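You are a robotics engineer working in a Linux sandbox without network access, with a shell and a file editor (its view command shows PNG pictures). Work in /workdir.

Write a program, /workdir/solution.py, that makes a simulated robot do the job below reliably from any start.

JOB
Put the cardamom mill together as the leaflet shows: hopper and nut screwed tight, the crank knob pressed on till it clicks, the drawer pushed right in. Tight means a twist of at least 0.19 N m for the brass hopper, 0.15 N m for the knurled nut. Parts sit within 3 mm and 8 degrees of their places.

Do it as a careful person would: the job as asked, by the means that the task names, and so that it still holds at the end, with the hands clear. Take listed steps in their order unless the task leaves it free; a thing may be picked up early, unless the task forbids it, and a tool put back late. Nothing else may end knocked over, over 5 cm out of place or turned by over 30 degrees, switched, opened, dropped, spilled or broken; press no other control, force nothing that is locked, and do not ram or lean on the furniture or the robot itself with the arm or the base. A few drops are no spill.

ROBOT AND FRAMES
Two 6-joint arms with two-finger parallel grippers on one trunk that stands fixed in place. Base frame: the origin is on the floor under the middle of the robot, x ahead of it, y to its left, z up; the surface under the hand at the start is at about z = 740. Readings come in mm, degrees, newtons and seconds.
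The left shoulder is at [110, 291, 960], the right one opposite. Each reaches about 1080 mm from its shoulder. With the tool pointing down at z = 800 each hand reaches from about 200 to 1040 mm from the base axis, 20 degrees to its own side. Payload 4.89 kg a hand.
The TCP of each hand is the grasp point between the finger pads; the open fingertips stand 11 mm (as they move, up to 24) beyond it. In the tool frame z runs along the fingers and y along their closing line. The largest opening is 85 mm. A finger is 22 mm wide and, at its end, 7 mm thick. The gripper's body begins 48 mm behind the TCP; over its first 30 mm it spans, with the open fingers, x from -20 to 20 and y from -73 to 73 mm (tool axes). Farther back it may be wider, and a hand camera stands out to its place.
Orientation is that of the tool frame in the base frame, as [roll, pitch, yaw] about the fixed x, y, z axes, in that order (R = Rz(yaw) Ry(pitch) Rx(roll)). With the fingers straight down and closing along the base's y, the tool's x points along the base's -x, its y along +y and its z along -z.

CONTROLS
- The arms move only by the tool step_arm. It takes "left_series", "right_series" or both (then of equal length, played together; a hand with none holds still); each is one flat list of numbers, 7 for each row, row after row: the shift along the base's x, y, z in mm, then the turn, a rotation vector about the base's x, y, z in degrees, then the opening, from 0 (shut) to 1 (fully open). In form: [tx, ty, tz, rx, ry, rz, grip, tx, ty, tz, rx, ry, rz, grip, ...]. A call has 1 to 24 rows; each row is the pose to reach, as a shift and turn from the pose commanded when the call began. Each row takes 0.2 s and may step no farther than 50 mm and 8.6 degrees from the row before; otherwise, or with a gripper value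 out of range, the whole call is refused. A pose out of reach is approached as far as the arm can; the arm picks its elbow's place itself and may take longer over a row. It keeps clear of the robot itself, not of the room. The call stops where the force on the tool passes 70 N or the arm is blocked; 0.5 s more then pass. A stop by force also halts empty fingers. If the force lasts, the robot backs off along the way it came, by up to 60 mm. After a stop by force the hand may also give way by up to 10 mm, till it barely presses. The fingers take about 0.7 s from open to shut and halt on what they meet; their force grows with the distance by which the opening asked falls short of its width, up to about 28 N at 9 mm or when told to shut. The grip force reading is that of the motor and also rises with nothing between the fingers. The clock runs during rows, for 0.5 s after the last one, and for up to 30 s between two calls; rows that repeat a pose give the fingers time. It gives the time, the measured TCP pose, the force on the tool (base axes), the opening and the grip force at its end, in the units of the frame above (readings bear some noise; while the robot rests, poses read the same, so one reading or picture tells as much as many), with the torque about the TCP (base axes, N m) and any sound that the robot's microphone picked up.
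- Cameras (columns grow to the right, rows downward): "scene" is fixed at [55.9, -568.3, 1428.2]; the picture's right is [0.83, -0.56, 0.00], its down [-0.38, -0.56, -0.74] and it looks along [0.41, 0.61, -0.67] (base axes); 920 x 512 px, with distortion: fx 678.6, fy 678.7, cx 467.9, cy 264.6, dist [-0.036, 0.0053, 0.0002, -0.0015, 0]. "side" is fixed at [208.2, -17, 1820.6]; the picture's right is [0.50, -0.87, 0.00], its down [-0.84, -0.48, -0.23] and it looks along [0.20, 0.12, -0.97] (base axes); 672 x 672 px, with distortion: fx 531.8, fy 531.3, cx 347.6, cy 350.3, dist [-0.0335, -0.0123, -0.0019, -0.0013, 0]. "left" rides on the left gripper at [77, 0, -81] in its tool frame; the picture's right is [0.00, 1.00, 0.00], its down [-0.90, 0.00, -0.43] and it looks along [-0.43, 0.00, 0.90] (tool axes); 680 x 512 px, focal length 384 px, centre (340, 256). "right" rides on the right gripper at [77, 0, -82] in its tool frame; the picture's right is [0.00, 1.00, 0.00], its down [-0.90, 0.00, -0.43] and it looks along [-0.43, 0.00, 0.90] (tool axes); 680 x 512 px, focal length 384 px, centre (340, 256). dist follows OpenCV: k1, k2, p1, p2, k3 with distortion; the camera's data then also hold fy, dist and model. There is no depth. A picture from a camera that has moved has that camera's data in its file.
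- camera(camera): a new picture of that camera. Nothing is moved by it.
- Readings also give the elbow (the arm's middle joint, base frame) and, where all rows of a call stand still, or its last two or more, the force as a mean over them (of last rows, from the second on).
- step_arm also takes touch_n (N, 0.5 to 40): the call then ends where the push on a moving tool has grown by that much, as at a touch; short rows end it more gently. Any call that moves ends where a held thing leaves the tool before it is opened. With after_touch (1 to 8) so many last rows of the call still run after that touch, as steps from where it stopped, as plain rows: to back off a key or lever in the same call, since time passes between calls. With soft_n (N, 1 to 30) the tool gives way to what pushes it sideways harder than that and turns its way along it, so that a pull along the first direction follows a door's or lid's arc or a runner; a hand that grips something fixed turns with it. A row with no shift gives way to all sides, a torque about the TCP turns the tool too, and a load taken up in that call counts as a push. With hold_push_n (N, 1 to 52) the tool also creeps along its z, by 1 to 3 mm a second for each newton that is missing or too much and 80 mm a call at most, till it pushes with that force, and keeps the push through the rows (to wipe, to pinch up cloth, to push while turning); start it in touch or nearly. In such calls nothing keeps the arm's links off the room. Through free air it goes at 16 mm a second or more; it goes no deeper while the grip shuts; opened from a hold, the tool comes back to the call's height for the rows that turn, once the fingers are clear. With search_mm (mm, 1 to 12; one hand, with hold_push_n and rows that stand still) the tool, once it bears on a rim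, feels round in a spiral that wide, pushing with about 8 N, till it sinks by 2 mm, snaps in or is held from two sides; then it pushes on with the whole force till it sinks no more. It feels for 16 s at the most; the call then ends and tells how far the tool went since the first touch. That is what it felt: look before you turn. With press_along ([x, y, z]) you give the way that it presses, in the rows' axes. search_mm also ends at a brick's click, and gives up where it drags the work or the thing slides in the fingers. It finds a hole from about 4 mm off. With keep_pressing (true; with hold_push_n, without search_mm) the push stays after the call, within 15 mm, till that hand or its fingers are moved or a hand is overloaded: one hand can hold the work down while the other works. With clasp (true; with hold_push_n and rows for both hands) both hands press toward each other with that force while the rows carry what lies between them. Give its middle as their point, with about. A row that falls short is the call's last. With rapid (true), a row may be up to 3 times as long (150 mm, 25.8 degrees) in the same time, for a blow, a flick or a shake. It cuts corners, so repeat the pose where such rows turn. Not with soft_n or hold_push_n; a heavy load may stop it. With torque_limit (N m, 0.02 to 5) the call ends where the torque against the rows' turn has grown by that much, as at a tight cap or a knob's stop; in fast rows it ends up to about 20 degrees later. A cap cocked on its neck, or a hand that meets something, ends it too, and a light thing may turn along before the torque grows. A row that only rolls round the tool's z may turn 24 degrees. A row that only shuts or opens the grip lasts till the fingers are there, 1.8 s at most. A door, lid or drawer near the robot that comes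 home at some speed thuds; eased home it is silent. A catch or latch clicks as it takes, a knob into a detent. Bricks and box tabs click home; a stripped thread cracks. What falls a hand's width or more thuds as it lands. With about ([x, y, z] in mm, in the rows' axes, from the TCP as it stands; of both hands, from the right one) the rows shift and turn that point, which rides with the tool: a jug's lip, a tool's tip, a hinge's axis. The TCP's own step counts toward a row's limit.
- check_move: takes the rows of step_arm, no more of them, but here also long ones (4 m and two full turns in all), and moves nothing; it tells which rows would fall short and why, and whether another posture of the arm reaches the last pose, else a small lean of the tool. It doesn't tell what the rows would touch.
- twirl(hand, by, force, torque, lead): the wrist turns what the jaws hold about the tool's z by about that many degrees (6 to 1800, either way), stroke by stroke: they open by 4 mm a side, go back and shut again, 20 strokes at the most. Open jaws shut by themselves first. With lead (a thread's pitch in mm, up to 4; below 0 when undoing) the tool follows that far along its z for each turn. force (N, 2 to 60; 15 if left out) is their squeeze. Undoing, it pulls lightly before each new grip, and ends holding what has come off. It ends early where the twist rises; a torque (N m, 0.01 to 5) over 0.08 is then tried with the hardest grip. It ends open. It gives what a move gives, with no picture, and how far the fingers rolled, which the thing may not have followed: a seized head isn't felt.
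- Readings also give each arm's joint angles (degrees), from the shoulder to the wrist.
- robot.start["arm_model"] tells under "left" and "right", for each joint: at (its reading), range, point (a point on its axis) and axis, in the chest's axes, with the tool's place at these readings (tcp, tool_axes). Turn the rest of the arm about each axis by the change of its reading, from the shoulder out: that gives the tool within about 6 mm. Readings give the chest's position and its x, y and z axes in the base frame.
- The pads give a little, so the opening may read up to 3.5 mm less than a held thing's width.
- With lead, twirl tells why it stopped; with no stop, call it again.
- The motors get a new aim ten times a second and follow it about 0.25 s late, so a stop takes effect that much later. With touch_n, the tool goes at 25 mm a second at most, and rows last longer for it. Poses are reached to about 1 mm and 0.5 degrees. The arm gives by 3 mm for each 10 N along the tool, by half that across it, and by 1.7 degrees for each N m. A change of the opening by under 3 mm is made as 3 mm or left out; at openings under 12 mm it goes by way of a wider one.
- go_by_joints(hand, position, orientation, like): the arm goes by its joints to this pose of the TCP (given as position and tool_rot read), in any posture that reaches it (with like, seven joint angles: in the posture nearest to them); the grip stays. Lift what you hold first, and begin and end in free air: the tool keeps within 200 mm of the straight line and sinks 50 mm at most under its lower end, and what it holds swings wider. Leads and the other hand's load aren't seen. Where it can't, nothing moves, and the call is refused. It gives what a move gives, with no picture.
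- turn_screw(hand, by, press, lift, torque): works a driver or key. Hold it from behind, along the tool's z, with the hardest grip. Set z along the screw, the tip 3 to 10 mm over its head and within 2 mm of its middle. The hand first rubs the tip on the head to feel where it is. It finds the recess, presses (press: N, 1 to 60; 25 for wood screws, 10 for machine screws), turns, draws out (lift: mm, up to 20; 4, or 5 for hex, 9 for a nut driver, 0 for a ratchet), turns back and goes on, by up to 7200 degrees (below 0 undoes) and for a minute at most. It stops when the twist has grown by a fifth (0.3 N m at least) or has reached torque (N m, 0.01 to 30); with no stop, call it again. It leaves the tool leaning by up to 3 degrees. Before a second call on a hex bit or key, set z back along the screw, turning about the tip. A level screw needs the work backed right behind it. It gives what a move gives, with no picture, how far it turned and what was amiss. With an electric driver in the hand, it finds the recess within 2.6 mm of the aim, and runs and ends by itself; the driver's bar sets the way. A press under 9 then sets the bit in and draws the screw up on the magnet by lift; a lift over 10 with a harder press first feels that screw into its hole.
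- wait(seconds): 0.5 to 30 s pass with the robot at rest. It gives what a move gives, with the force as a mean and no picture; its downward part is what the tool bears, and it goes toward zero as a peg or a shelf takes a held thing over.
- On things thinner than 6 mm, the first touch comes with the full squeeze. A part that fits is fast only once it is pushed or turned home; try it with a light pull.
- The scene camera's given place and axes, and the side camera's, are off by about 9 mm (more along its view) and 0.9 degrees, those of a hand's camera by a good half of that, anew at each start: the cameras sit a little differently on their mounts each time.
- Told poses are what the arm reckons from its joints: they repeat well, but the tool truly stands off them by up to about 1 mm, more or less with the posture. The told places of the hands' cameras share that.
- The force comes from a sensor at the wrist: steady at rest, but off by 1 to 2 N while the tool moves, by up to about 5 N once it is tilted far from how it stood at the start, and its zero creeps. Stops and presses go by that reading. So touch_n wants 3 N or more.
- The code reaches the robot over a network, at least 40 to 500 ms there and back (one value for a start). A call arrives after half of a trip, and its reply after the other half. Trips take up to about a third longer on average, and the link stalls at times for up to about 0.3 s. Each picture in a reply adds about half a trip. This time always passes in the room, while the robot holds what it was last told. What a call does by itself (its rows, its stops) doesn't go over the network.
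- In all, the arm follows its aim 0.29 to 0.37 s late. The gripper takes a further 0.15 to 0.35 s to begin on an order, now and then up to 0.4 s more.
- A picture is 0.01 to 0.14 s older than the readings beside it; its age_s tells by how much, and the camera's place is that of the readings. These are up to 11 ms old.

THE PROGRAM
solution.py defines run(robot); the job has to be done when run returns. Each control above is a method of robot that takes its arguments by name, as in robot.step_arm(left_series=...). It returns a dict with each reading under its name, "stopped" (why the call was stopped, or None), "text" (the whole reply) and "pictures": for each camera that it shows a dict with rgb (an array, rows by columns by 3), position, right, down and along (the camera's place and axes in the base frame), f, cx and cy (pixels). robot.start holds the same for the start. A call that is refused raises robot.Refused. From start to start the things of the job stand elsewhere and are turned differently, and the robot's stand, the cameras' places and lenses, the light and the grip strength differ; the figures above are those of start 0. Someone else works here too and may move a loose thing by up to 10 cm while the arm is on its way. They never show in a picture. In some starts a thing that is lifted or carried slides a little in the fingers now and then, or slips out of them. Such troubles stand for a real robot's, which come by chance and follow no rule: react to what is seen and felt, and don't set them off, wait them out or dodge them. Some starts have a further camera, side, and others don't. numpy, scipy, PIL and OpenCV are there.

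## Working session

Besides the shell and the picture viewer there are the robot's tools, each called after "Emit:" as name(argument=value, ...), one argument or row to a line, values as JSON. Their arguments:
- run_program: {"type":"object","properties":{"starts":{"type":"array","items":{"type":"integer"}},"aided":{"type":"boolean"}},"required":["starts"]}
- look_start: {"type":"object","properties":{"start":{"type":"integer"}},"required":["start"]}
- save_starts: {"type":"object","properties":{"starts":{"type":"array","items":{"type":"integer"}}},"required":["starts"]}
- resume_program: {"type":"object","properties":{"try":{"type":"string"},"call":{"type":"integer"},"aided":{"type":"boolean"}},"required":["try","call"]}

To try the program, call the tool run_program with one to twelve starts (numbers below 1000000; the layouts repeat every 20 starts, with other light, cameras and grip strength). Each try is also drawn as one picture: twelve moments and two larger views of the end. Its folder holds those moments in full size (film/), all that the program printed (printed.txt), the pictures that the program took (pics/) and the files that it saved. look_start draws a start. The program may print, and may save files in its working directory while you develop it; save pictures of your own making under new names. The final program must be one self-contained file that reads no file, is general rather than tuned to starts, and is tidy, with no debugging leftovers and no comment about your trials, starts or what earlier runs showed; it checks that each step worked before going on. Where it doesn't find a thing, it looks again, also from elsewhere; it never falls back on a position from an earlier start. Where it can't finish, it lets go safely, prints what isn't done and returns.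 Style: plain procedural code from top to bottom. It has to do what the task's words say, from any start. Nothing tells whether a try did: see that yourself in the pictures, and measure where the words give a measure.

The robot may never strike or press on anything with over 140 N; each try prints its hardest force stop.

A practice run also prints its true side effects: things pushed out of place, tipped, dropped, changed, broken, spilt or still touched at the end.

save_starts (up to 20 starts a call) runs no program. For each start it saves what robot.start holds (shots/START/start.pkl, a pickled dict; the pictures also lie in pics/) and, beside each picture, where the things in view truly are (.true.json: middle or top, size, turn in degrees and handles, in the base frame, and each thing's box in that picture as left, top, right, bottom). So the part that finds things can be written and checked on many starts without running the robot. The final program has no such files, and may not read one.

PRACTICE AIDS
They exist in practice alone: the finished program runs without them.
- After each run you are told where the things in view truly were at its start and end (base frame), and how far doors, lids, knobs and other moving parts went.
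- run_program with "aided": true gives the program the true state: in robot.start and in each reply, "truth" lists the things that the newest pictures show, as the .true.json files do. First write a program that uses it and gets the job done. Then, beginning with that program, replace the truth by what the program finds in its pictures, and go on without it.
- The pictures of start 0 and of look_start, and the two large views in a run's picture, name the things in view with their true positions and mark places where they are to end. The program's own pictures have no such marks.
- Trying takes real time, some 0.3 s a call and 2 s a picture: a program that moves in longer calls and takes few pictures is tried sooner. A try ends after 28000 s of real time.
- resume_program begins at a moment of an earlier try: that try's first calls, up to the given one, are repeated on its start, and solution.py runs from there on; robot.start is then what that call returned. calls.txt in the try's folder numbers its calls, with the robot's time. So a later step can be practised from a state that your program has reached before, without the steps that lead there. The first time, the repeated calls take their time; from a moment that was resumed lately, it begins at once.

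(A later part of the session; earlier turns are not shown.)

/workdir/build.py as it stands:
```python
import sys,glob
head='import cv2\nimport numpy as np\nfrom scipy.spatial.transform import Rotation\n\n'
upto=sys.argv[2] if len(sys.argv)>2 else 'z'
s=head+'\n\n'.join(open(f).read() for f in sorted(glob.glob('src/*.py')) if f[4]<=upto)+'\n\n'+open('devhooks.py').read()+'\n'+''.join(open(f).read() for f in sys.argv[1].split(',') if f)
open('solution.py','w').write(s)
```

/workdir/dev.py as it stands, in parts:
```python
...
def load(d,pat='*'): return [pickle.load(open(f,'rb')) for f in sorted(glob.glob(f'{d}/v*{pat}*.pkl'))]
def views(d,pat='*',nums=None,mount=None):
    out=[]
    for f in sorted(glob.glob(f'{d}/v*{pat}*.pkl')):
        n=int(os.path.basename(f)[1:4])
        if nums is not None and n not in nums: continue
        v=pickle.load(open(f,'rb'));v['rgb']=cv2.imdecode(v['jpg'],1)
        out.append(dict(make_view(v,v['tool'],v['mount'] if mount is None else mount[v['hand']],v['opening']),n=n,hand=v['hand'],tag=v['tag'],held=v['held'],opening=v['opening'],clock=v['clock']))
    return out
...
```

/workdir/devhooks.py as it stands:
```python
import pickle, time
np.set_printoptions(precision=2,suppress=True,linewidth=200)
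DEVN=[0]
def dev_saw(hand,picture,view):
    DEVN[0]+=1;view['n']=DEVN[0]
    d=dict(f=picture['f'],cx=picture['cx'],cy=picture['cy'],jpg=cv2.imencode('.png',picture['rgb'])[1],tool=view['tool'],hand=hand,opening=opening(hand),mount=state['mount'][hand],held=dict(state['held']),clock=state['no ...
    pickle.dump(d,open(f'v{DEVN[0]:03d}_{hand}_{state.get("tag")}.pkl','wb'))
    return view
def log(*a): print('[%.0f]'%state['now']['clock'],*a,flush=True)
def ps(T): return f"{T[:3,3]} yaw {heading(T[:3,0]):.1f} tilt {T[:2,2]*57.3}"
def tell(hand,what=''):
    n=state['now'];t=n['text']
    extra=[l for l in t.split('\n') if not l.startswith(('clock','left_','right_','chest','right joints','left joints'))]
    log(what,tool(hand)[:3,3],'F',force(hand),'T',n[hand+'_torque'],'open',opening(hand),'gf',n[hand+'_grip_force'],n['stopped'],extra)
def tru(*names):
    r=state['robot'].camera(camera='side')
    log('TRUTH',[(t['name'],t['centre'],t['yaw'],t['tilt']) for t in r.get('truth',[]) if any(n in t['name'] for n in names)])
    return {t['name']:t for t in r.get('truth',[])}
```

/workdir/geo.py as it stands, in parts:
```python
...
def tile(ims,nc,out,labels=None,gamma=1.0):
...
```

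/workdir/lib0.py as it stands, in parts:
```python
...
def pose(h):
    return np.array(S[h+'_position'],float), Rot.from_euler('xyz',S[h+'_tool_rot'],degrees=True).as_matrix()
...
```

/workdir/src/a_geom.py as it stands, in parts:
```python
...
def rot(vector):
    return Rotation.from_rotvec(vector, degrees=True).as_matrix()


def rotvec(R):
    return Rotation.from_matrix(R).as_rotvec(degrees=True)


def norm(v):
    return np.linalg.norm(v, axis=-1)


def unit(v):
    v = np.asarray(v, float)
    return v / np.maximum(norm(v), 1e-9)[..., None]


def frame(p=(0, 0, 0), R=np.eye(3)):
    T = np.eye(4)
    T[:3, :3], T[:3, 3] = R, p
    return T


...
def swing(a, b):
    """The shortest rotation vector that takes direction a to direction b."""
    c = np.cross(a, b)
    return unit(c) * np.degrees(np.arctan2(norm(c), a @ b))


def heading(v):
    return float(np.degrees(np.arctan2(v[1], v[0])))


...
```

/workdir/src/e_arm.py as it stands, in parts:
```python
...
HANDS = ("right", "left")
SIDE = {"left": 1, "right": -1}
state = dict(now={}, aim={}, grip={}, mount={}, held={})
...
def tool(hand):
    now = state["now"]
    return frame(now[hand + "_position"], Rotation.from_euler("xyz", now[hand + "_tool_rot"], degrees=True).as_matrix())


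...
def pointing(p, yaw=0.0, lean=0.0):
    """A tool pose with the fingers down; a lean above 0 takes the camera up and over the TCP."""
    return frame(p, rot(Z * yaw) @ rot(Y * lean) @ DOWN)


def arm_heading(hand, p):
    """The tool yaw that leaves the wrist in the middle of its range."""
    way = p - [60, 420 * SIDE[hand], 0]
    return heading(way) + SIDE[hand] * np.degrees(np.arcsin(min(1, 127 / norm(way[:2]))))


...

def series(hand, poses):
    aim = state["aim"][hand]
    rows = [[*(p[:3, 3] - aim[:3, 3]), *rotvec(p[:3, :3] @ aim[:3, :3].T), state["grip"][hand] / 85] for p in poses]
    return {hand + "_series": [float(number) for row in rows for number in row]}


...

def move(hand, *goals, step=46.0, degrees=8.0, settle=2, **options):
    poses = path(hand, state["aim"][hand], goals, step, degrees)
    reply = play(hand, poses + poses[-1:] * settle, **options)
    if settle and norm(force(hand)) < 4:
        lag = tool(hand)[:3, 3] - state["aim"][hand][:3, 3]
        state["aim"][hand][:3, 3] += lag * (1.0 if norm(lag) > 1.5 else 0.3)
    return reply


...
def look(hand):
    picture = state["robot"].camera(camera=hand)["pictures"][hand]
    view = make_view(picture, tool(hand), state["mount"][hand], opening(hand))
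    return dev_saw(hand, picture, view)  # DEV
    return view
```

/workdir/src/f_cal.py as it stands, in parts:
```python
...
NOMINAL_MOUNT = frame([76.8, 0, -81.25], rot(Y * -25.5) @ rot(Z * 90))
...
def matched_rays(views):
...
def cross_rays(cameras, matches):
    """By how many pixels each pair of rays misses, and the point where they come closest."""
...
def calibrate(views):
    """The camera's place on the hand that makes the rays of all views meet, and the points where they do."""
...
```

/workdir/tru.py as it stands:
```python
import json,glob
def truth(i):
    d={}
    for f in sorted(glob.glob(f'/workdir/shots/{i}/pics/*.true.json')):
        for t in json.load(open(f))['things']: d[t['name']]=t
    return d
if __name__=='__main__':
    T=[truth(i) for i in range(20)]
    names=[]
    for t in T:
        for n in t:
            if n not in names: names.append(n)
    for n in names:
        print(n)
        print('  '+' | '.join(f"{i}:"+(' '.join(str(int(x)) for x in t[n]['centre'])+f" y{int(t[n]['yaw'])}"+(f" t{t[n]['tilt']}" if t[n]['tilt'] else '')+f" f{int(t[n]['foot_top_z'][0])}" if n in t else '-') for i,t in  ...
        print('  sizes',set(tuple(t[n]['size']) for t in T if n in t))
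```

View /workdir/start0/pics/000_scene.png

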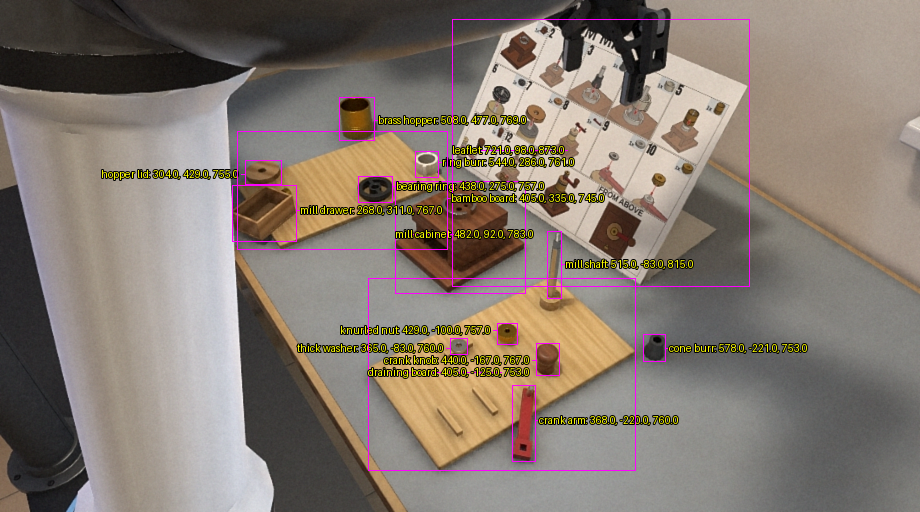

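View /workdir/start0/pics/000_right.png

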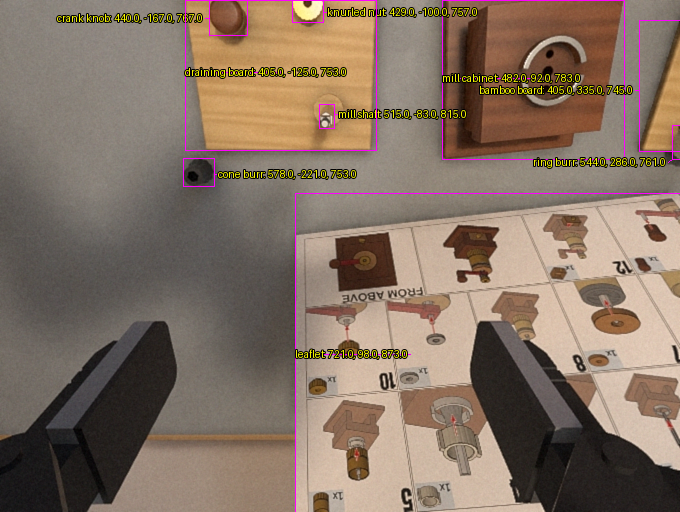

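```bash
cd /workdir && python3 -c "
import pickle,numpy as np
np.set_printoptions(precision=2,suppress=True,linewidth=200)
s=pickle.load(open('shots/0/start.pkl','rb'))
print([k for k in s])
for h in ('left','right'):
    print(h)
    m=s['arm_model'][h]
    for k,v in (m.items() if isinstance(m,dict) else enumerate(m)):
        if isinstance(v,list) and isinstance(v[0],dict):
            for j in v: print('  ',j)
        else: print(k,v)
for i in range(20):
    s=pickle.load(open(f'shots/{i}/start.pkl','rb'))
    print(i,s['left_position'],s['left_tool_rot'],s['right_position'],s['right_tool_rot'],s['chest position'],list(s['pictures']),s['pictures']['left']['f'],s['pictures']['right']['f'])
"
```

```text
['stopped', 'text', 'clock', 'left_position', 'left_tool_rot', 'left_contact_force', 'left_torque', 'left_opening', 'left_grip_force', 'left_joint angles', 'left_elbow', 'right_position', 'right_tool_rot', 'right_contact_force', 'right_torque', 'right_opening', 'right_grip_force', 'right_joint angles', 'right_elbow', 'chest position', 'chest axes', 'pictures', 'arm_model']
left
at [-21.39, 8.05, 0.0, 87.13, 95.19, 90.0, -21.37]
range [[-170.0, 170.0], [-95.0, 112.0], [0.0, 0.0], [2.0, 164.0], [-66.0, 273.0], [-170.0, 170.0], [-175.0, 175.0]]
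point [[60.0, 420.0, 0.0], [110.3, 291.5, 0.0], [110.3, 291.5, 0.0], [118.0, 435.2, 420.8], [481.5, 577.6, 385.4], [527.8, 459.3, 385.4], [621.0, 495.8, 285.4]]
axis [[0.0, 0.0, -1.0], [-0.3647, 0.9311, 0.0], [0.0, 0.0, 0.0], [-0.3647, 0.9311, 0.0], [0.3647, -0.9311, 0.0], [0.9311, 0.3647, 0.0001], [-0.0001, 0.0, 1.0]]
slides [False, False, False, False, False, False, False]
tcp [621.0, 495.8, 143.3]
tool_axes [[-1.0, -0.0002, -0.0001], [-0.0002, 1.0, 0.0], [0.0001, 0.0, -1.0]]
right
at [21.75, 13.4, 0.0, 84.8, 98.18, 89.96, 21.79]
range [[-170.0, 170.0], [-95.0, 112.0], [0.0, 0.0], [2.0, 164.0], [-66.0, 273.0], [-170.0, 170.0], [-175.0, 175.0]]
point [[60.0, -420.0, 0.0], [8.9, -291.8, 0.0], [8.9, -291.8, 0.0], [148.9, -377.0, 413.4], [509.2, -233.2, 357.6], [462.2, -115.3, 357.6], [555.0, -78.1, 257.6]]
axis [[0.0, 0.0, 1.0], [-0.3706, 0.9288, 0.0], [0.0, 0.0, 0.0], [-0.3706, 0.9288, 0.0], [0.3706, -0.9288, 0.0], [-0.9288, -0.3706, 0.0002], [-0.0005, 0.0006, -1.0]]
slides [False, False, False, False, False, False, False]
tcp [554.9, -78.1, 115.5]
tool_axes [[-1.0, 0.0006, 0.0005], [0.0006, 1.0, 0.0006], [-0.0005, 0.0006, -1.0]]
0 [621.0, 495.8, 1103.4] [-180.0, 0.0, 180.0] [554.9, -78.1, 1075.6] [-180.0, 0.0, -180.0] [-0.0, 0.0, 960.1] ['scene', 'right', 'left', 'side'] 383.8 383.8
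1 [612.9, 348.1, 1114.0] [-180.0, 0.0, -180.0] [554.6, -81.6, 1069.1] [-180.0, 0.0, -179.9] [-0.1, 0.2, 960.0] ['scene', 'right', 'left', 'side'] 383.8 383.8
2 [546.3, 413.5, 1082.7] [179.9, 0.0, -180.0] [547.0, -122.3, 1094.4] [179.9, 0.1, -180.0] [-0.2, -0.0, 959.9] ['scene', 'right', 'left', 'side'] 383.8 383.8
3 [632.4, 288.8, 1074.1] [180.0, 0.0, -180.0] [533.0, -172.1, 1035.1] [180.0, 0.0, -179.9] [-0.0, -0.0, 959.8] ['scene', 'right', 'left', 'side'] 383.8 383.8
4 [669.0, 412.4, 1095.1] [-180.0, -0.1, 180.0] [542.9, -139.6, 1038.0] [-180.0, 0.0, 180.0] [0.2, 0.0, 960.0] ['scene', 'right', 'left', 'side'] 383.8 383.8
5 [635.3, 332.1, 1084.7] [-180.0, 0.0, 180.0] [673.8, -300.9, 1041.5] [-180.0, 0.0, -180.0] [-0.1, 0.1, 960.1] ['scene', 'right', 'left', 'side'] 383.8 383.8
6 [640.1, 402.1, 1112.7] [-180.0, 0.0, -180.0] [518.9, -211.7, 1069.5] [180.0, 0.0, -180.0] [0.0, -0.1, 959.9] ['scene', 'right', 'left', 'side'] 383.8 383.8
7 [504.2, 244.8, 1049.8] [-180.0, 0.0, 179.9] [591.8, -262.9, 1039.1] [180.0, 0.0, -180.0] [0.0, -0.1, 959.9] ['scene', 'right', 'left', 'side'] 383.8 383.8
8 [456.5, 379.7, 1095.7] [179.9, 0.0, -179.9] [547.1, -122.6, 1062.3] [180.0, 0.0, -180.0] [-0.2, 0.0, 960.1] ['scene', 'right', 'left', 'side'] 383.8 383.8
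9 [610.8, 323.2, 1115.9] [-180.0, 0.0, 180.0] [580.7, -205.5, 1104.2] [-180.0, 0.0, -179.9] [0.1, -0.0, 960.1] ['scene', 'right', 'left', 'side'] 383.8 383.8
10 [624.9, 331.7, 1031.3] [180.0, 0.0, -179.9] [667.2, -168.2, 1022.2] [-180.0, 0.0, -180.0] [0.0, 0.1, 960.1] ['scene', 'right', 'left', 'side'] 383.8 383.8
11 [624.4, 237.9, 1095.5] [180.0, 0.0, 180.0] [612.1, -271.0, 1016.4] [180.0, 0.0, 180.0] [-0.0, -0.2, 959.9] ['scene', 'right', 'left', 'side'] 383.8 383.8
12 [560.8, 286.0, 1044.7] [-180.0, 0.0, -180.0] [532.2, -175.5, 1095.9] [180.0, 0.0, 180.0] [0.1, 0.1, 959.9] ['scene', 'right', 'left', 'side'] 383.8 383.8
13 [660.7, 408.7, 1040.3] [-180.0, 0.0, -179.9] [623.5, -228.6, 1046.3] [-180.0, 0.0, -180.0] [0.0, -0.0, 960.0] ['scene', 'right', 'left', 'side'] 383.8 383.8
14 [510.3, 361.3, 1073.2] [180.0, 0.1, -180.0] [585.7, -126.8, 1031.2] [179.9, 0.0, -180.0] [0.0, -0.1, 960.0] ['scene', 'right', 'left', 'side'] 383.8 383.8
15 [541.8, 418.6, 1089.9] [180.0, 0.0, -180.0] [651.4, -114.7, 1020.0] [180.0, 0.0, 180.0] [-0.1, -0.1, 960.0] ['scene', 'right', 'left', 'side'] 383.8 383.8
16 [676.5, 174.9, 1023.1] [-180.0, 0.0, 180.0] [586.7, -344.2, 1057.1] [-180.0, 0.0, -179.9] [0.2, -0.0, 960.0] ['scene', 'right', 'left', 'side'] 383.8 383.8
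17 [528.7, 186.0, 1100.1] [180.0, 0.0, -180.0] [680.5, -267.8, 1054.6] [-180.0, 0.0, 180.0] [-0.0, -0.2, 959.9] ['scene', 'right', 'left', 'side'] 383.8 383.8
18 [618.1, 217.6, 1052.8] [-180.0, 0.0, -180.0] [503.9, -246.9, 1047.9] [180.0, 0.0, -180.0] [0.1, 0.1, 959.9] ['scene', 'right', 'left', 'side'] 383.8 383.8
19 [593.4, 211.3, 1106.5] [-179.9, 0.1, -179.9] [524.3, -198.1, 1038.9] [180.0, 0.0, 180.0] [-0.1, -0.2, 960.1] ['scene', 'right', 'left', 'side'] 383.8 383.8
```

```bash
cd /workdir && cp -r src src_old && python3 - <<'EOF'
s=open('src/e_arm.py').read()
a=s.index('def arm_heading');b=s.index('def series')
new='''def wrist(hand, place, axis):
    """For a TCP and the tool's z: the wrist's middle, the way the arm points, and the second wrist joint's axis."""
    middle = place - 242 * axis
    way = (middle - [60, 420 * SIDE[hand], 0]) * [1, 1, 0]
    ahead = rot(Z * SIDE[hand] * np.degrees(np.arcsin(min(1, 134 / norm(way))))) @ unit(way)
    return middle, ahead, unit(np.cross(axis, np.cross(Z, ahead)))


def to_numbers(hand, pose):
    """A tool pose as place, swing from the vertical and roll of the last joint: straight lines in these stay in range."""
    across = wrist(hand, pose[:3, 3], pose[:3, 2])[2]
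    return np.r_[pose[:3, 3], swing(-Z, pose[:3, 2])[:2], heading(-across @ pose[:3, :3])]


def to_pose(hand, numbers):
    axis = rot([numbers[3], numbers[4], 0]) @ -Z
    across = wrist(hand, numbers[:3], axis)[2]
    return frame(numbers[:3], np.c_[-across, np.cross(across, axis), axis] @ rot(Z * -numbers[5]))


def path(hand, start, goals, step=46.0, degrees=7.5):
    poses, a = [], to_numbers(hand, start)
    for goal in goals:
        b = to_numbers(hand, goal)
        fine = [to_pose(hand, a + (b - a) * k / 8) for k in range(9)]
        turned = max(norm(rotvec(p[:3, :3] @ q[:3, :3].T)) for p, q in zip(fine, fine[1:])) * 8
        n = int(max(1, np.ceil(norm((b - a)[:3]) / step), np.ceil(turned / degrees)))
        poses += [to_pose(hand, a + (b - a) * k / n) for k in range(1, n + 1)]
        a = b
    return poses


'''
s=s[:a]+new+s[b:]
s=s.replace('step=46.0, degrees=8.0, settle','step=46.0, degrees=7.5, settle')
open('src/e_arm.py','w').write(s)
EOF
cat > t2.py <<'EOF'
from dev import *
for i in range(3):
    s=pickle.load(open(f'shots/{i}/start.pkl','rb'));state['now']=s
    for h in HANDS:
        T=tool(h);n=to_numbers(h,T);print(h,n,s[h+'_joint angles'],abs(to_pose(h,n)-T).max())
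T=pointing([500,100,800],130,40)
for h in HANDS: print(to_numbers(h,T),abs(to_pose(h,to_numbers(h,T))-T).max())
EOF
python3 t2.py
cat > y1.py <<'EOF'
SURVEY=[(470,300,0,25),(720,300,0,25),(780,200,0,0),(480,30,-30,-10),(520,170,90,0),(520,400,-90,0)]
def run(robot):
    state['robot']=robot;state['now'].update(robot.start)
    for h in HANDS: state['aim'][h]=tool(h);state['grip'][h]=85.;state['mount'][h]=NOMINAL_MOUNT
    state['tag']='survey'
    move(h,pointing([420,480,1050]))
    for h in HANDS:
        s=SIDE[h];V=[]
        for x,y,yaw,lean in SURVEY:
            g=pointing([x,y*s,1045],yaw*s,lean);r=move(h,g);V.append(look(h))
            log(h,norm(tool(h)[:3,3]-g[:3,3]),r['stopped'],to_numbers(h,tool(h))[5],state['now'][h+'_joint angles'])
        move(h,pointing([420,480*s,1050]))
        t=time.time();M,P=calibrate(V);log(M[:3,3],rotvec(M[:3,:3]@NOMINAL_MOUNT[:3,:3].T),len(P),time.time()-t)
EOF
python3 build.py y1.py
```

```text
right [ 554.9   -78.1  1075.6    -0.     -0.    -21.77] [21.8, 13.4, 0.0, 84.8, 98.2, 90.0, 21.8] 2.220446049250313e-16
left [ 621.    495.8  1103.4    -0.      0.    -21.39] [-21.4, 8.1, 0.0, 87.1, 95.2, 90.0, -21.4] 2.220446049250313e-16
right [ 554.6   -81.6  1069.1    -0.     -0.    -21.36] [21.5, 13.2, 0.0, 85.9, 99.1, 90.0, 21.4] 1.2246466491713748e-16
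left [ 612.9  348.1 1114.    -0.    -0.    -6.5] [-6.5, 6.8, 0.0, 87.0, 93.8, 90.1, -6.5] 1.224646649171375e-16
right [ 547.   -122.3  1094.4     0.1    -0.1   -17.83] [17.8, 8.7, 0.0, 87.7, 96.5, 89.9, 17.8] 2.220446049250313e-16
left [ 546.3   413.5  1082.7     0.1     0.    -15.18] [-15.2, -2.6, 0.0, 101.5, 98.9, 90.1, -15.2] 3.229195337259225e-17
[500.   100.   800.   -30.64 -25.71  75.35] 2.220446049250313e-16
[500.   100.   800.   -30.64 -25.71 147.94] 2.311722935049756e-16
```

Emit:
run_program(
  starts=[0,1,2,3],
)

```text
start 0: the program ran to its end; ended at 67 s after 29 calls; force stops 0; side effects: none; picture: runs/023_start0/film.png
truly, at the start (base frame, mm): mill cabinet middle [482.0, 92.0, 783.0], turned -84.0 degrees; mill shaft middle [515.0, -83.0, 815.0], turned -90.0 degrees; cone burr middle [578.0, -221.0, 753.0], turned -50.0 degrees; ring burr middle [544.0, 286.0, 761.0], turned -132.0 degrees; bearing ring middle [438.0, 275.0, 757.0], turned -95.0 degrees; hopper lid middle [304.0, 429.0, 755.0], turned -54.0 degrees; crank arm middle [368.0, -220.0, 760.0], turned 47.0 degrees; thick washer middle [365.0, -83.0, 760.0], turned -90.0 degrees; mill drawer middle [268.0, 311.0, 767.0], turned 116.0 degrees; brass hopper middle [508.0, 477.0, 769.0], turned -60.0 degrees; knurled nut middle [429.0, -100.0, 757.0], turned 13.0 degrees; crank knob middle [440.0, -167.0, 767.0], turned 90.0 degrees; leaflet middle [721.0, 98.0, 873.0], turned -83.0 degrees; draining board middle [405.0, -125.0, 753.0], turned -90.0 degrees; bamboo board middle [405.0, 335.0, 745.0], turned -90.0 degrees
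truly, at the end (base frame, mm): mill cabinet middle [482.0, 92.0, 783.0], turned -84.0 degrees; mill shaft middle [515.0, -83.0, 815.0], turned -90.0 degrees; cone burr middle [578.0, -221.0, 753.0], turned -50.0 degrees; ring burr middle [544.0, 286.0, 761.0], turned -132.0 degrees; bearing ring middle [438.0, 275.0, 757.0], turned -95.0 degrees; hopper lid middle [304.0, 429.0, 755.0], turned -54.0 degrees; crank arm middle [368.0, -220.0, 760.0], turned 47.0 degrees; thick washer middle [365.0, -83.0, 760.0], turned -90.0 degrees; mill drawer middle [268.0, 311.0, 767.0], turned 116.0 degrees; brass hopper middle [508.0, 477.0, 769.0], turned -60.0 degrees; knurled nut middle [429.0, -100.0, 757.0], turned 13.0 degrees; crank knob middle [440.0, -167.0, 767.0], turned 90.0 degrees; bamboo board middle [405.0, 335.0, 745.0], turned -90.0 degrees
[5] right 0.5916079783099712 None 1.5235949190590778 [-1.6, 4.5, 0.0, 96.9, 76.5, 90.5, -1.5]
[8] right 0.43588989435401 None 1.0069564431230047 [-1.1, 40.8, 0.0, 45.5, 61.4, 90.3, -1.0]
[12] right 0.45825756949553936 None -6.8286884824614225 [6.7, 35.8, 0.0, 56.9, 92.8, 89.9, 6.8]
[15] right 0.31622776601680197 None 0.7351862191906523 [29.3, 5.8, 0.0, 101.5, 117.3, 89.8, -0.7]
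[21] right 0.14142135623732158 None -103.66467517402639 [13.7, 3.5, 0.0, 100.9, 104.5, 90.2, 103.7]
[30] right 0.2449489742783735 None 104.26582403470464 [-14.5, -5.2, 0.0, 109.4, 103.9, 89.9, -104.2]
[35] [ 69.64   4.32 -76.44] [-0.2   0.4  -0.17] 146 0.584770679473877
[38] left 0.9273618495495054 None -1.3076910025061514 [-1.4, 4.7, 0.0, 96.8, 76.3, 90.7, -1.3]
[41] left 0.37416573867743363 None -0.9335582955870405 [-1.0, 40.9, 0.0, 45.3, 61.2, 90.5, -0.9]
[44] left 0.22360679774997896 None 6.712250791602137 [6.7, 36.0, 0.0, 56.3, 92.1, 89.9, 6.7]
[48] left 0.7071067811865275 None -0.8015006756999873 [29.3, 5.7, 0.0, 101.7, 117.3, 89.9, -0.8]
[54] left 0.17320508075684507 None 103.48508243344293 [13.7, 3.5, 0.0, 100.8, 104.3, 90.0, 103.5]
[62] left 0.6164414002968903 None -104.29802420163958 [-14.3, -5.4, 0.0, 109.7, 104.4, 90.1, -104.3]
[67] [ 77.49  -6.02 -68.67] [ 0.09 -0.32  0.52] 257 0.5744156837463379

start 1: the program ran to its end; ended at 55 s after 29 calls; force stops 0; side effects: none; picture: runs/023_start1/film.png
truly, at the start (base frame, mm): mill cabinet middle [484.0, 44.0, 783.0], turned 174.0 degrees; mill shaft middle [515.0, -133.0, 815.0], turned -90.0 degrees; cone burr middle [389.0, -239.0, 763.0], turned -95.0 degrees; ring burr middle [516.0, 254.0, 761.0], turned 93.0 degrees; bearing ring middle [416.0, 233.0, 757.0], turned -91.0 degrees; hopper lid middle [406.0, 314.0, 755.0], turned -22.0 degrees; crank arm middle [304.0, -279.0, 759.0], turned -126.0 degrees; thick washer middle [365.0, -133.0, 760.0], turned -90.0 degrees; mill drawer middle [276.0, 206.0, 767.0], turned 72.0 degrees; brass hopper middle [502.0, 325.0, 779.0], turned 89.0 degrees; knurled nut middle [412.0, -142.0, 757.0], turned -155.0 degrees;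 crank knob middle [400.0, -284.0, 753.0], turned 180.0 degrees; leaflet middle [718.0, 124.0, 873.0], turned -101.0 degrees; draining board middle [405.0, -175.0, 753.0], turned -90.0 degrees; bamboo board middle [396.0, 281.0, 745.0], turned -91.0 degrees
truly, at the end (base frame, mm): mill cabinet middle [484.0, 44.0, 783.0], turned 174.0 degrees; mill shaft middle [515.0, -133.0, 815.0], turned -90.0 degrees; cone burr middle [389.0, -239.0, 763.0], turned -95.0 degrees; ring burr middle [516.0, 254.0, 761.0], turned 93.0 degrees; bearing ring middle [416.0, 233.0, 757.0], turned -91.0 degrees; hopper lid middle [406.0, 314.0, 755.0], turned -22.0 degrees; crank arm middle [304.0, -279.0, 759.0], turned -126.0 degrees; thick washer middle [365.0, -133.0, 760.0], turned -90.0 degrees; mill drawer middle [276.0, 206.0, 767.0], turned 72.0 degrees; brass hopper middle [502.0, 325.0, 779.0], turned 89.0 degrees; knurled nut middle [412.0, -142.0, 757.0], turned -155.0 degrees; crank knob middle [400.0, -284.0, 753.0], turned 180.0 degrees; bamboo board middle [396.0, 281.0, 745.0], turned -91.0 degrees; draining board middle [405.0, -175.0, 753.0], turned -90.0 degrees
[5] right 0.3162277660168559 None 1.54148403672838 [-1.7, 4.6, 0.0, 96.8, 76.2, 90.4, -1.5]
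[7] right 0.509901951359361 None 1.0197375745650528 [-1.1, 40.9, 0.0, 45.4, 61.2, 90.2, -1.0]
[9] right 0.44721359549998335 None -6.859310337610851 [6.8, 36.0, 0.0, 56.4, 92.2, 90.0, 6.9]
[12] right 0.6708203932498559 None 0.4387398225688633 [29.3, 5.7, 0.0, 101.5, 117.1, 89.9, -0.4]
[17] right 0.4123105625618184 None -103.43102821457954 [13.6, 3.4, 0.0, 101.0, 104.7, 89.9, 103.5]
[24] right 0.509901951359283 None 104.32929843012438 [-14.4, -5.2, 0.0, 109.3, 103.9, 90.1, -104.3]
[28] [ 78.29  -3.32 -82.73] [-0.2  -0.14 -0.18] 106 0.6053829193115234
[31] left 0.36055512754635477 None -1.3814315895759337 [-1.6, 4.6, 0.0, 96.7, 76.3, 90.7, -1.4]
[34] left 0.640312423743324 None -0.9962919318743372 [-1.1, 40.9, 0.0, 45.5, 61.3, 90.5, -1.0]
[36] left 0.9000000000000278 None 6.7039177949893896 [6.7, 35.9, 0.0, 56.5, 92.5, 90.0, 6.7]
[39] left 0.45825756949555796 None -0.6095734868328475 [29.4, 5.8, 0.0, 101.5, 117.2, 90.0, -0.6]
[44] left 0.3464101615138214 None 103.47312616908067 [13.6, 3.5, 0.0, 100.9, 104.4, 89.8, 103.5]
[51] left 0.31622776601680197 None -104.19944821982365 [-14.5, -5.4, 0.0, 109.6, 104.3, 89.9, -104.2]
[55] [ 78.87  -0.87 -78.97] [-0.14  0.2   0.63] 329 0.5455687046051025

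start 2: the program ran to its end; ended at 52 s after 29 calls; force stops 0; side effects: none; picture: runs/023_start2/film.png
truly, at the start (base frame, mm): mill cabinet middle [535.0, 24.0, 783.0], turned 10.0 degrees; mill shaft middle [550.0, -147.0, 815.0], turned -93.0 degrees; cone burr middle [417.0, -297.0, 751.0], turned 172.0 degrees; ring burr middle [556.0, 267.0, 761.0], turned -165.0 degrees; bearing ring middle [404.0, 233.0, 757.0], turned -78.0 degrees; hopper lid middle [406.0, 431.0, 745.0], turned -5.0 degrees; crank arm middle [614.0, -249.0, 757.0], turned -51.0 degrees; thick washer middle [400.0, -140.0, 760.0], turned -93.0 degrees; mill drawer middle [326.0, 363.0, 767.0], turned 1.0 degrees; brass hopper middle [565.0, 396.0, 776.0], turned -20.0 degrees; knurled nut middle [452.0, -143.0, 757.0], turned -137.0 degrees; crank knob middle [471.0, -228.0, 767.0], turned 87.0 degrees; draining board middle [438.0, -184.0, 753.0], turned -93.0 degrees; bamboo board middle [455.0, 285.0, 745.0], turned -90.0 degrees; leaflet middle [787.0, 45.0, 873.0], turned -89.0 degrees
truly, at the end (base frame, mm): mill cabinet middle [535.0, 24.0, 783.0], turned 10.0 degrees; mill shaft middle [550.0, -147.0, 815.0], turned -93.0 degrees; cone burr middle [417.0, -297.0, 751.0], turned 172.0 degrees; ring burr middle [556.0, 267.0, 761.0], turned -165.0 degrees; bearing ring middle [404.0, 233.0, 757.0], turned -78.0 degrees; hopper lid middle [406.0, 431.0, 745.0], turned -5.0 degrees; crank arm middle [614.0, -249.0, 757.0], turned -51.0 degrees; thick washer middle [400.0, -140.0, 760.0], turned -93.0 degrees; mill drawer middle [326.0, 363.0, 767.0], turned 1.0 degrees; brass hopper middle [565.0, 396.0, 776.0], turned -20.0 degrees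; knurled nut middle [452.0, -143.0, 757.0], turned -137.0 degrees; crank knob middle [471.0, -228.0, 767.0], turned 87.0 degrees; bamboo board middle [455.0, 285.0, 745.0], turned -90.0 degrees; draining board middle [438.0, -184.0, 753.0], turned -93.0 degrees
[4] right 0.43588989435404907 None 1.3840132690108973 [-1.6, 4.5, 0.0, 96.8, 76.4, 90.6, -1.4]
[6] right 0.8774964387392175 None 0.9060337068865929 [-1.1, 40.7, 0.0, 45.8, 61.6, 90.4, -0.9]
[8] right 0.5744562646538147 None -6.912721003962242 [6.8, 36.0, 0.0, 56.3, 92.3, 90.2, 6.9]
[11] right 0.7280109889281061 None 0.5227728540368133 [29.3, 5.7, 0.0, 101.8, 117.5, 89.9, -0.5]
[16] right 0.42426406871201827 None -103.73735223286482 [13.7, 3.5, 0.0, 100.8, 104.4, 90.1, 103.7]
[23] right 0.7348469228349659 None 104.34913764966946 [-14.5, -5.3, 0.0, 109.5, 104.1, 89.9, -104.4]
[27] [ 75.76  -2.34 -80.32] [ 0.08 -0.06 -0.17] 214 0.5783042907714844
[29] left 0.5000000000000796 None -1.3460559568232076 [-1.5, 4.7, 0.0, 96.7, 76.2, 90.7, -1.4]
[32] left 0.24494897427832707 None -0.9460792921569439 [-1.0, 40.9, 0.0, 45.3, 61.1, 90.5, -0.9]
[34] left 0.7348469228350084 None 6.740275983167058 [6.7, 36.0, 0.0, 56.4, 92.3, 90.0, 6.7]
[36] left 0.4123105625618546 None -0.8921996133925214 [29.2, 5.7, 0.0, 101.7, 117.5, 89.6, -0.9]
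[41] left 0.22360679774997896 None 103.46872659055707 [13.7, 3.5, 0.0, 100.8, 104.4, 90.0, 103.5]
[48] left 0.6403124237433416 None -104.50664209086196 [-14.4, -5.3, 0.0, 109.5, 104.1, 90.0, -104.5]
[52] [ 72.2    2.96 -74.94] [ 0.39 -0.23 -0.35] 299 0.5312268733978271

start 3: the program ran to its end; ended at 55 s after 29 calls; force stops 0; side effects: none; picture: runs/023_start3/film.png
truly, at the start (base frame, mm): mill cabinet middle [677.0, -21.0, 783.0], turned 67.0 degrees; mill shaft middle [715.0, -183.0, 815.0], turned -90.0 degrees; cone burr middle [705.0, -352.0, 753.0], turned 105.0 degrees; ring burr middle [714.0, 188.0, 761.0], turned -88.0 degrees; bearing ring middle [642.0, 213.0, 757.0], turned 7.0 degrees; hopper lid middle [607.0, 314.0, 755.0], turned -13.0 degrees; crank arm middle [515.0, -324.0, 752.0], turned 1.0 degrees; thick washer middle [565.0, -183.0, 760.0], turned -90.0 degrees; mill drawer middle [487.0, 222.0, 767.0], turned 151.0 degrees; brass hopper middle [712.0, 281.0, 779.0], turned 92.0 degrees; knurled nut middle [566.0, -251.0, 757.0], turned -50.0 degrees; crank knob middle [643.0, -321.0, 758.0], turned -86.0 degrees; draining board middle [605.0, -225.0, 753.0], turned -90.0 degrees; bamboo board middle [608.0, 233.0, 745.0], turned -88.0 degrees
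truly, at the end (base frame, mm): mill cabinet middle [677.0, -21.0, 783.0], turned 67.0 degrees; mill shaft middle [715.0, -183.0, 815.0], turned -90.0 degrees; cone burr middle [705.0, -352.0, 753.0], turned 105.0 degrees; ring burr middle [714.0, 188.0, 761.0], turned -88.0 degrees; bearing ring middle [642.0, 213.0, 757.0], turned 7.0 degrees; hopper lid middle [607.0, 314.0, 755.0], turned -13.0 degrees; crank arm middle [515.0, -324.0, 752.0], turned 1.0 degrees; thick washer middle [565.0, -183.0, 760.0], turned -90.0 degrees; mill drawer middle [487.0, 222.0, 767.0], turned 151.0 degrees; brass hopper middle [712.0, 281.0, 779.0], turned 92.0 degrees; knurled nut middle [566.0, -251.0, 757.0], turned -50.0 degrees; crank knob middle [643.0, -321.0, 758.0], turned -86.0 degrees; bamboo board middle [608.0, 233.0, 745.0], turned -88.0 degrees; draining board middle [605.0, -225.0, 753.0], turned -90.0 degrees
[4] right 0.6403124237433416 None 1.5201868940088652 [-1.5, 4.5, 0.0, 96.8, 76.4, 90.7, -1.5]
[7] right 0.3605551275464336 None 1.1340361352586985 [-1.0, 40.8, 0.0, 45.6, 61.5, 90.5, -1.1]
[9] right 0.4242640687119044 None -6.8749271961899305 [6.7, 36.0, 0.0, 56.4, 92.2, 89.8, 6.8]
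[12] right 0.3316624790355061 None 0.5624132020728466 [29.3, 5.7, 0.0, 101.7, 117.5, 89.9, -0.6]
[17] right 0.5830951894845359 None -103.93788728021349 [13.7, 3.5, 0.0, 100.8, 104.4, 90.0, 103.9]
[24] right 0.424264068712025 None 104.56022266497894 [-14.5, -5.3, 0.0, 109.5, 104.0, 89.9, -104.6]
[28] [ 78.18  -4.47 -80.62] [ 0.03  0.13 -0.01] 270 0.57546067237854
[31] left 0.574456264653795 None -1.2180694322538221 [-1.6, 4.5, 0.0, 96.9, 76.5, 90.6, -1.3]
[34] left 0.51961524227065 None -0.8336815604367269 [-1.1, 40.7, 0.0, 45.8, 61.6, 90.4, -0.8]
[36] left 0.4472135955000342 None 6.945673388620915 [6.7, 36.1, 0.0, 56.3, 92.1, 89.9, 7.0]
[39] left 0.9797958971132243 None -0.5477809807888345 [29.4, 5.7, 0.0, 101.6, 117.4, 90.0, -0.6]
[44] left 0.7141428428542722 None 103.70152124796253 [13.6, 3.5, 0.0, 100.9, 104.6, 90.0, 103.8]
[51] left 0.5830951894845067 None -104.44301214531203 [-14.6, -5.3, 0.0, 109.5, 104.1, 89.7, -104.4]
[55] [ 77.08  -0.84 -79.48] [ 0.33 -0.22  0.21] 315 0.5356838703155518
```

```bash
cd /workdir && cat > t3.py <<'EOF'
from dev import *
M=pickle.load(open('mount0.pkl','rb'))
for h in HANDS: print(h,M[h][:3,3],rotvec(M[h][:3,:3]@NOMINAL_MOUNT[:3,:3].T))
V=views('runs/023_start0')
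tile([v['rgb'] for v in V[:6]],3,'v/a.png')
for h in HANDS:
    W=[v for v in V if v['hand']==h]
    m=matched_rays(W);print(len(m))
    cams=np.array([v['tool']@M[h] for v in W]);miss,p,a=cross_rays(cams,m)
    ok=(abs(miss)<1)&(p[:,2]>700)&(p[:,2]<1020)
    import collections
    print(sorted(collections.Counter(map(tuple,m[ok,:2].astype(int).tolist())).items()))
EOF
python3 t3.py
```

```text
right [ 69.56   4.41 -77.01] [-0.22  0.42 -0.1 ]
left [ 77.46  -5.93 -68.82] [ 0.11 -0.34  0.5 ]
648
[((1, 0), 13), ((2, 1), 10), ((3, 2), 1), ((4, 0), 39), ((4, 1), 17), ((4, 2), 9), ((4, 3), 7), ((5, 0), 26), ((5, 1), 14), ((5, 3), 4), ((5, 4), 19)]
950
[((1, 0), 15), ((2, 1), 28), ((3, 0), 9), ((3, 1), 2), ((3, 2), 1), ((4, 0), 34), ((4, 1), 10), ((4, 2), 8), ((4, 3), 61), ((5, 0), 64), ((5, 1), 8), ((5, 2), 1), ((5, 3), 7), ((5, 4), 27)]
```

View /workdir/v/a.png

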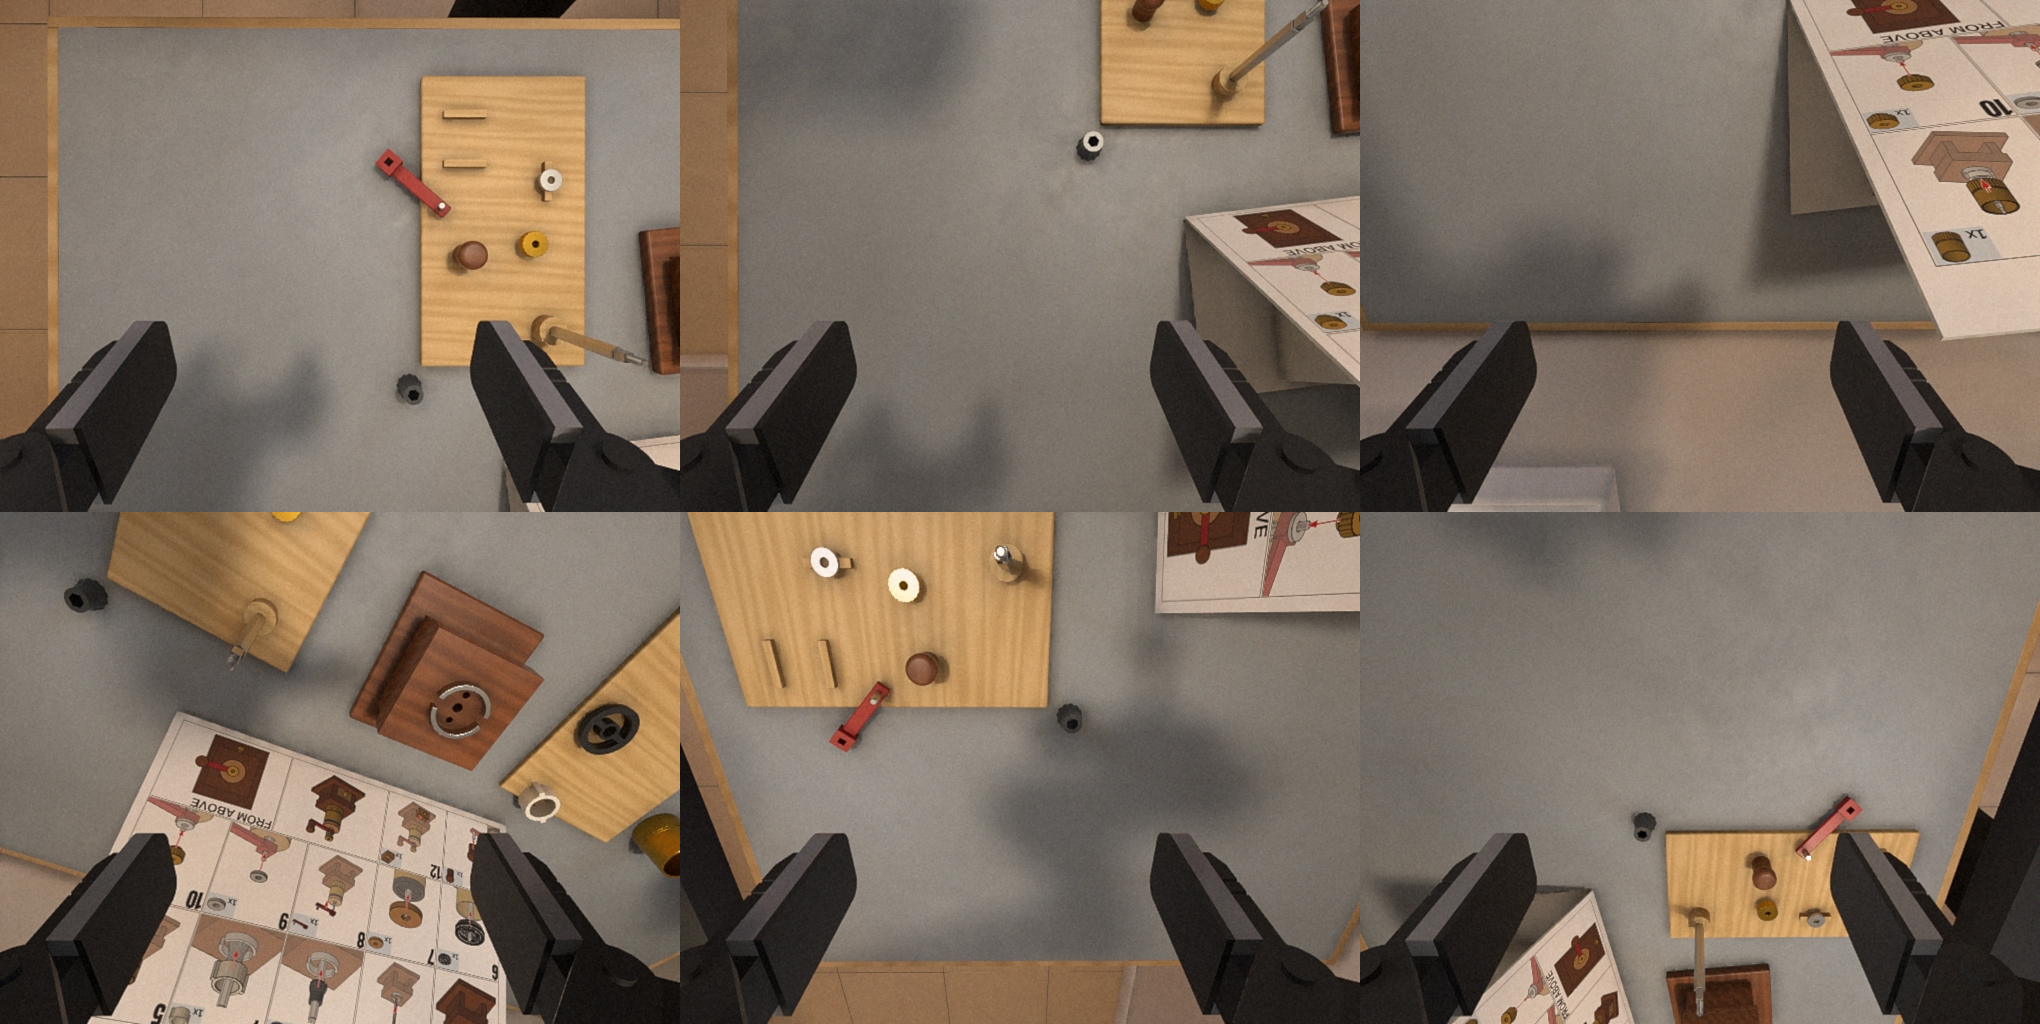

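```bash
cd /workdir && ls runs/023_start0 runs/023_start0/* | head -50; sed -i 's/^SURVEY=.*/SURVEY=[(450,240,0,25),(680,240,0,25),(750,130,0,0),(500,40,-20,0),(520,140,90,0),(560,380,-90,0)]/; /log(h,norm/d; /t=time.time();M,P/d' y1.py && cat y1.py && python3 build.py y1.py
```

```text
runs/023_start0/calls.txt
runs/023_start0/film.png
runs/023_start0/printed.txt
runs/023_start0/solution.py
runs/023_start0/v001_right_survey.pkl
runs/023_start0/v002_right_survey.pkl
runs/023_start0/v003_right_survey.pkl
runs/023_start0/v004_right_survey.pkl
runs/023_start0/v005_right_survey.pkl
runs/023_start0/v006_right_survey.pkl
runs/023_start0/v007_left_survey.pkl
runs/023_start0/v008_left_survey.pkl
runs/023_start0/v009_left_survey.pkl
runs/023_start0/v010_left_survey.pkl
runs/023_start0/v011_left_survey.pkl
runs/023_start0/v012_left_survey.pkl

runs/023_start0:
calls.txt
film
film.png
pics
printed.txt
solution.py
v001_right_survey.pkl
v002_right_survey.pkl
v003_right_survey.pkl
v004_right_survey.pkl
v005_right_survey.pkl
v006_right_survey.pkl
v007_left_survey.pkl
v008_left_survey.pkl
v009_left_survey.pkl
v010_left_survey.pkl
v011_left_survey.pkl
v012_left_survey.pkl

runs/023_start0/film:
00_0s.png
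01_5s.png
02_12s.png
03_21s.png
04_27s.png
05_35s.png
06_41s.png
07_48s.png
08_54s.png
09_60s.png
10_67s.png
11_67s.png
SURVEY=[(450,240,0,25),(680,240,0,25),(750,130,0,0),(500,40,-20,0),(520,140,90,0),(560,380,-90,0)]
def run(robot):
    state['robot']=robot;state['now'].update(robot.start)
    for h in HANDS: state['aim'][h]=tool(h);state['grip'][h]=85.;state['mount'][h]=NOMINAL_MOUNT
    state['tag']='survey'
    move(h,pointing([420,480,1050]))
    for h in HANDS:
        s=SIDE[h];V=[]
        for x,y,yaw,lean in SURVEY:
            g=pointing([x,y*s,1045],yaw*s,lean);r=move(h,g);V.append(look(h))
        move(h,pointing([420,480*s,1050]))
```

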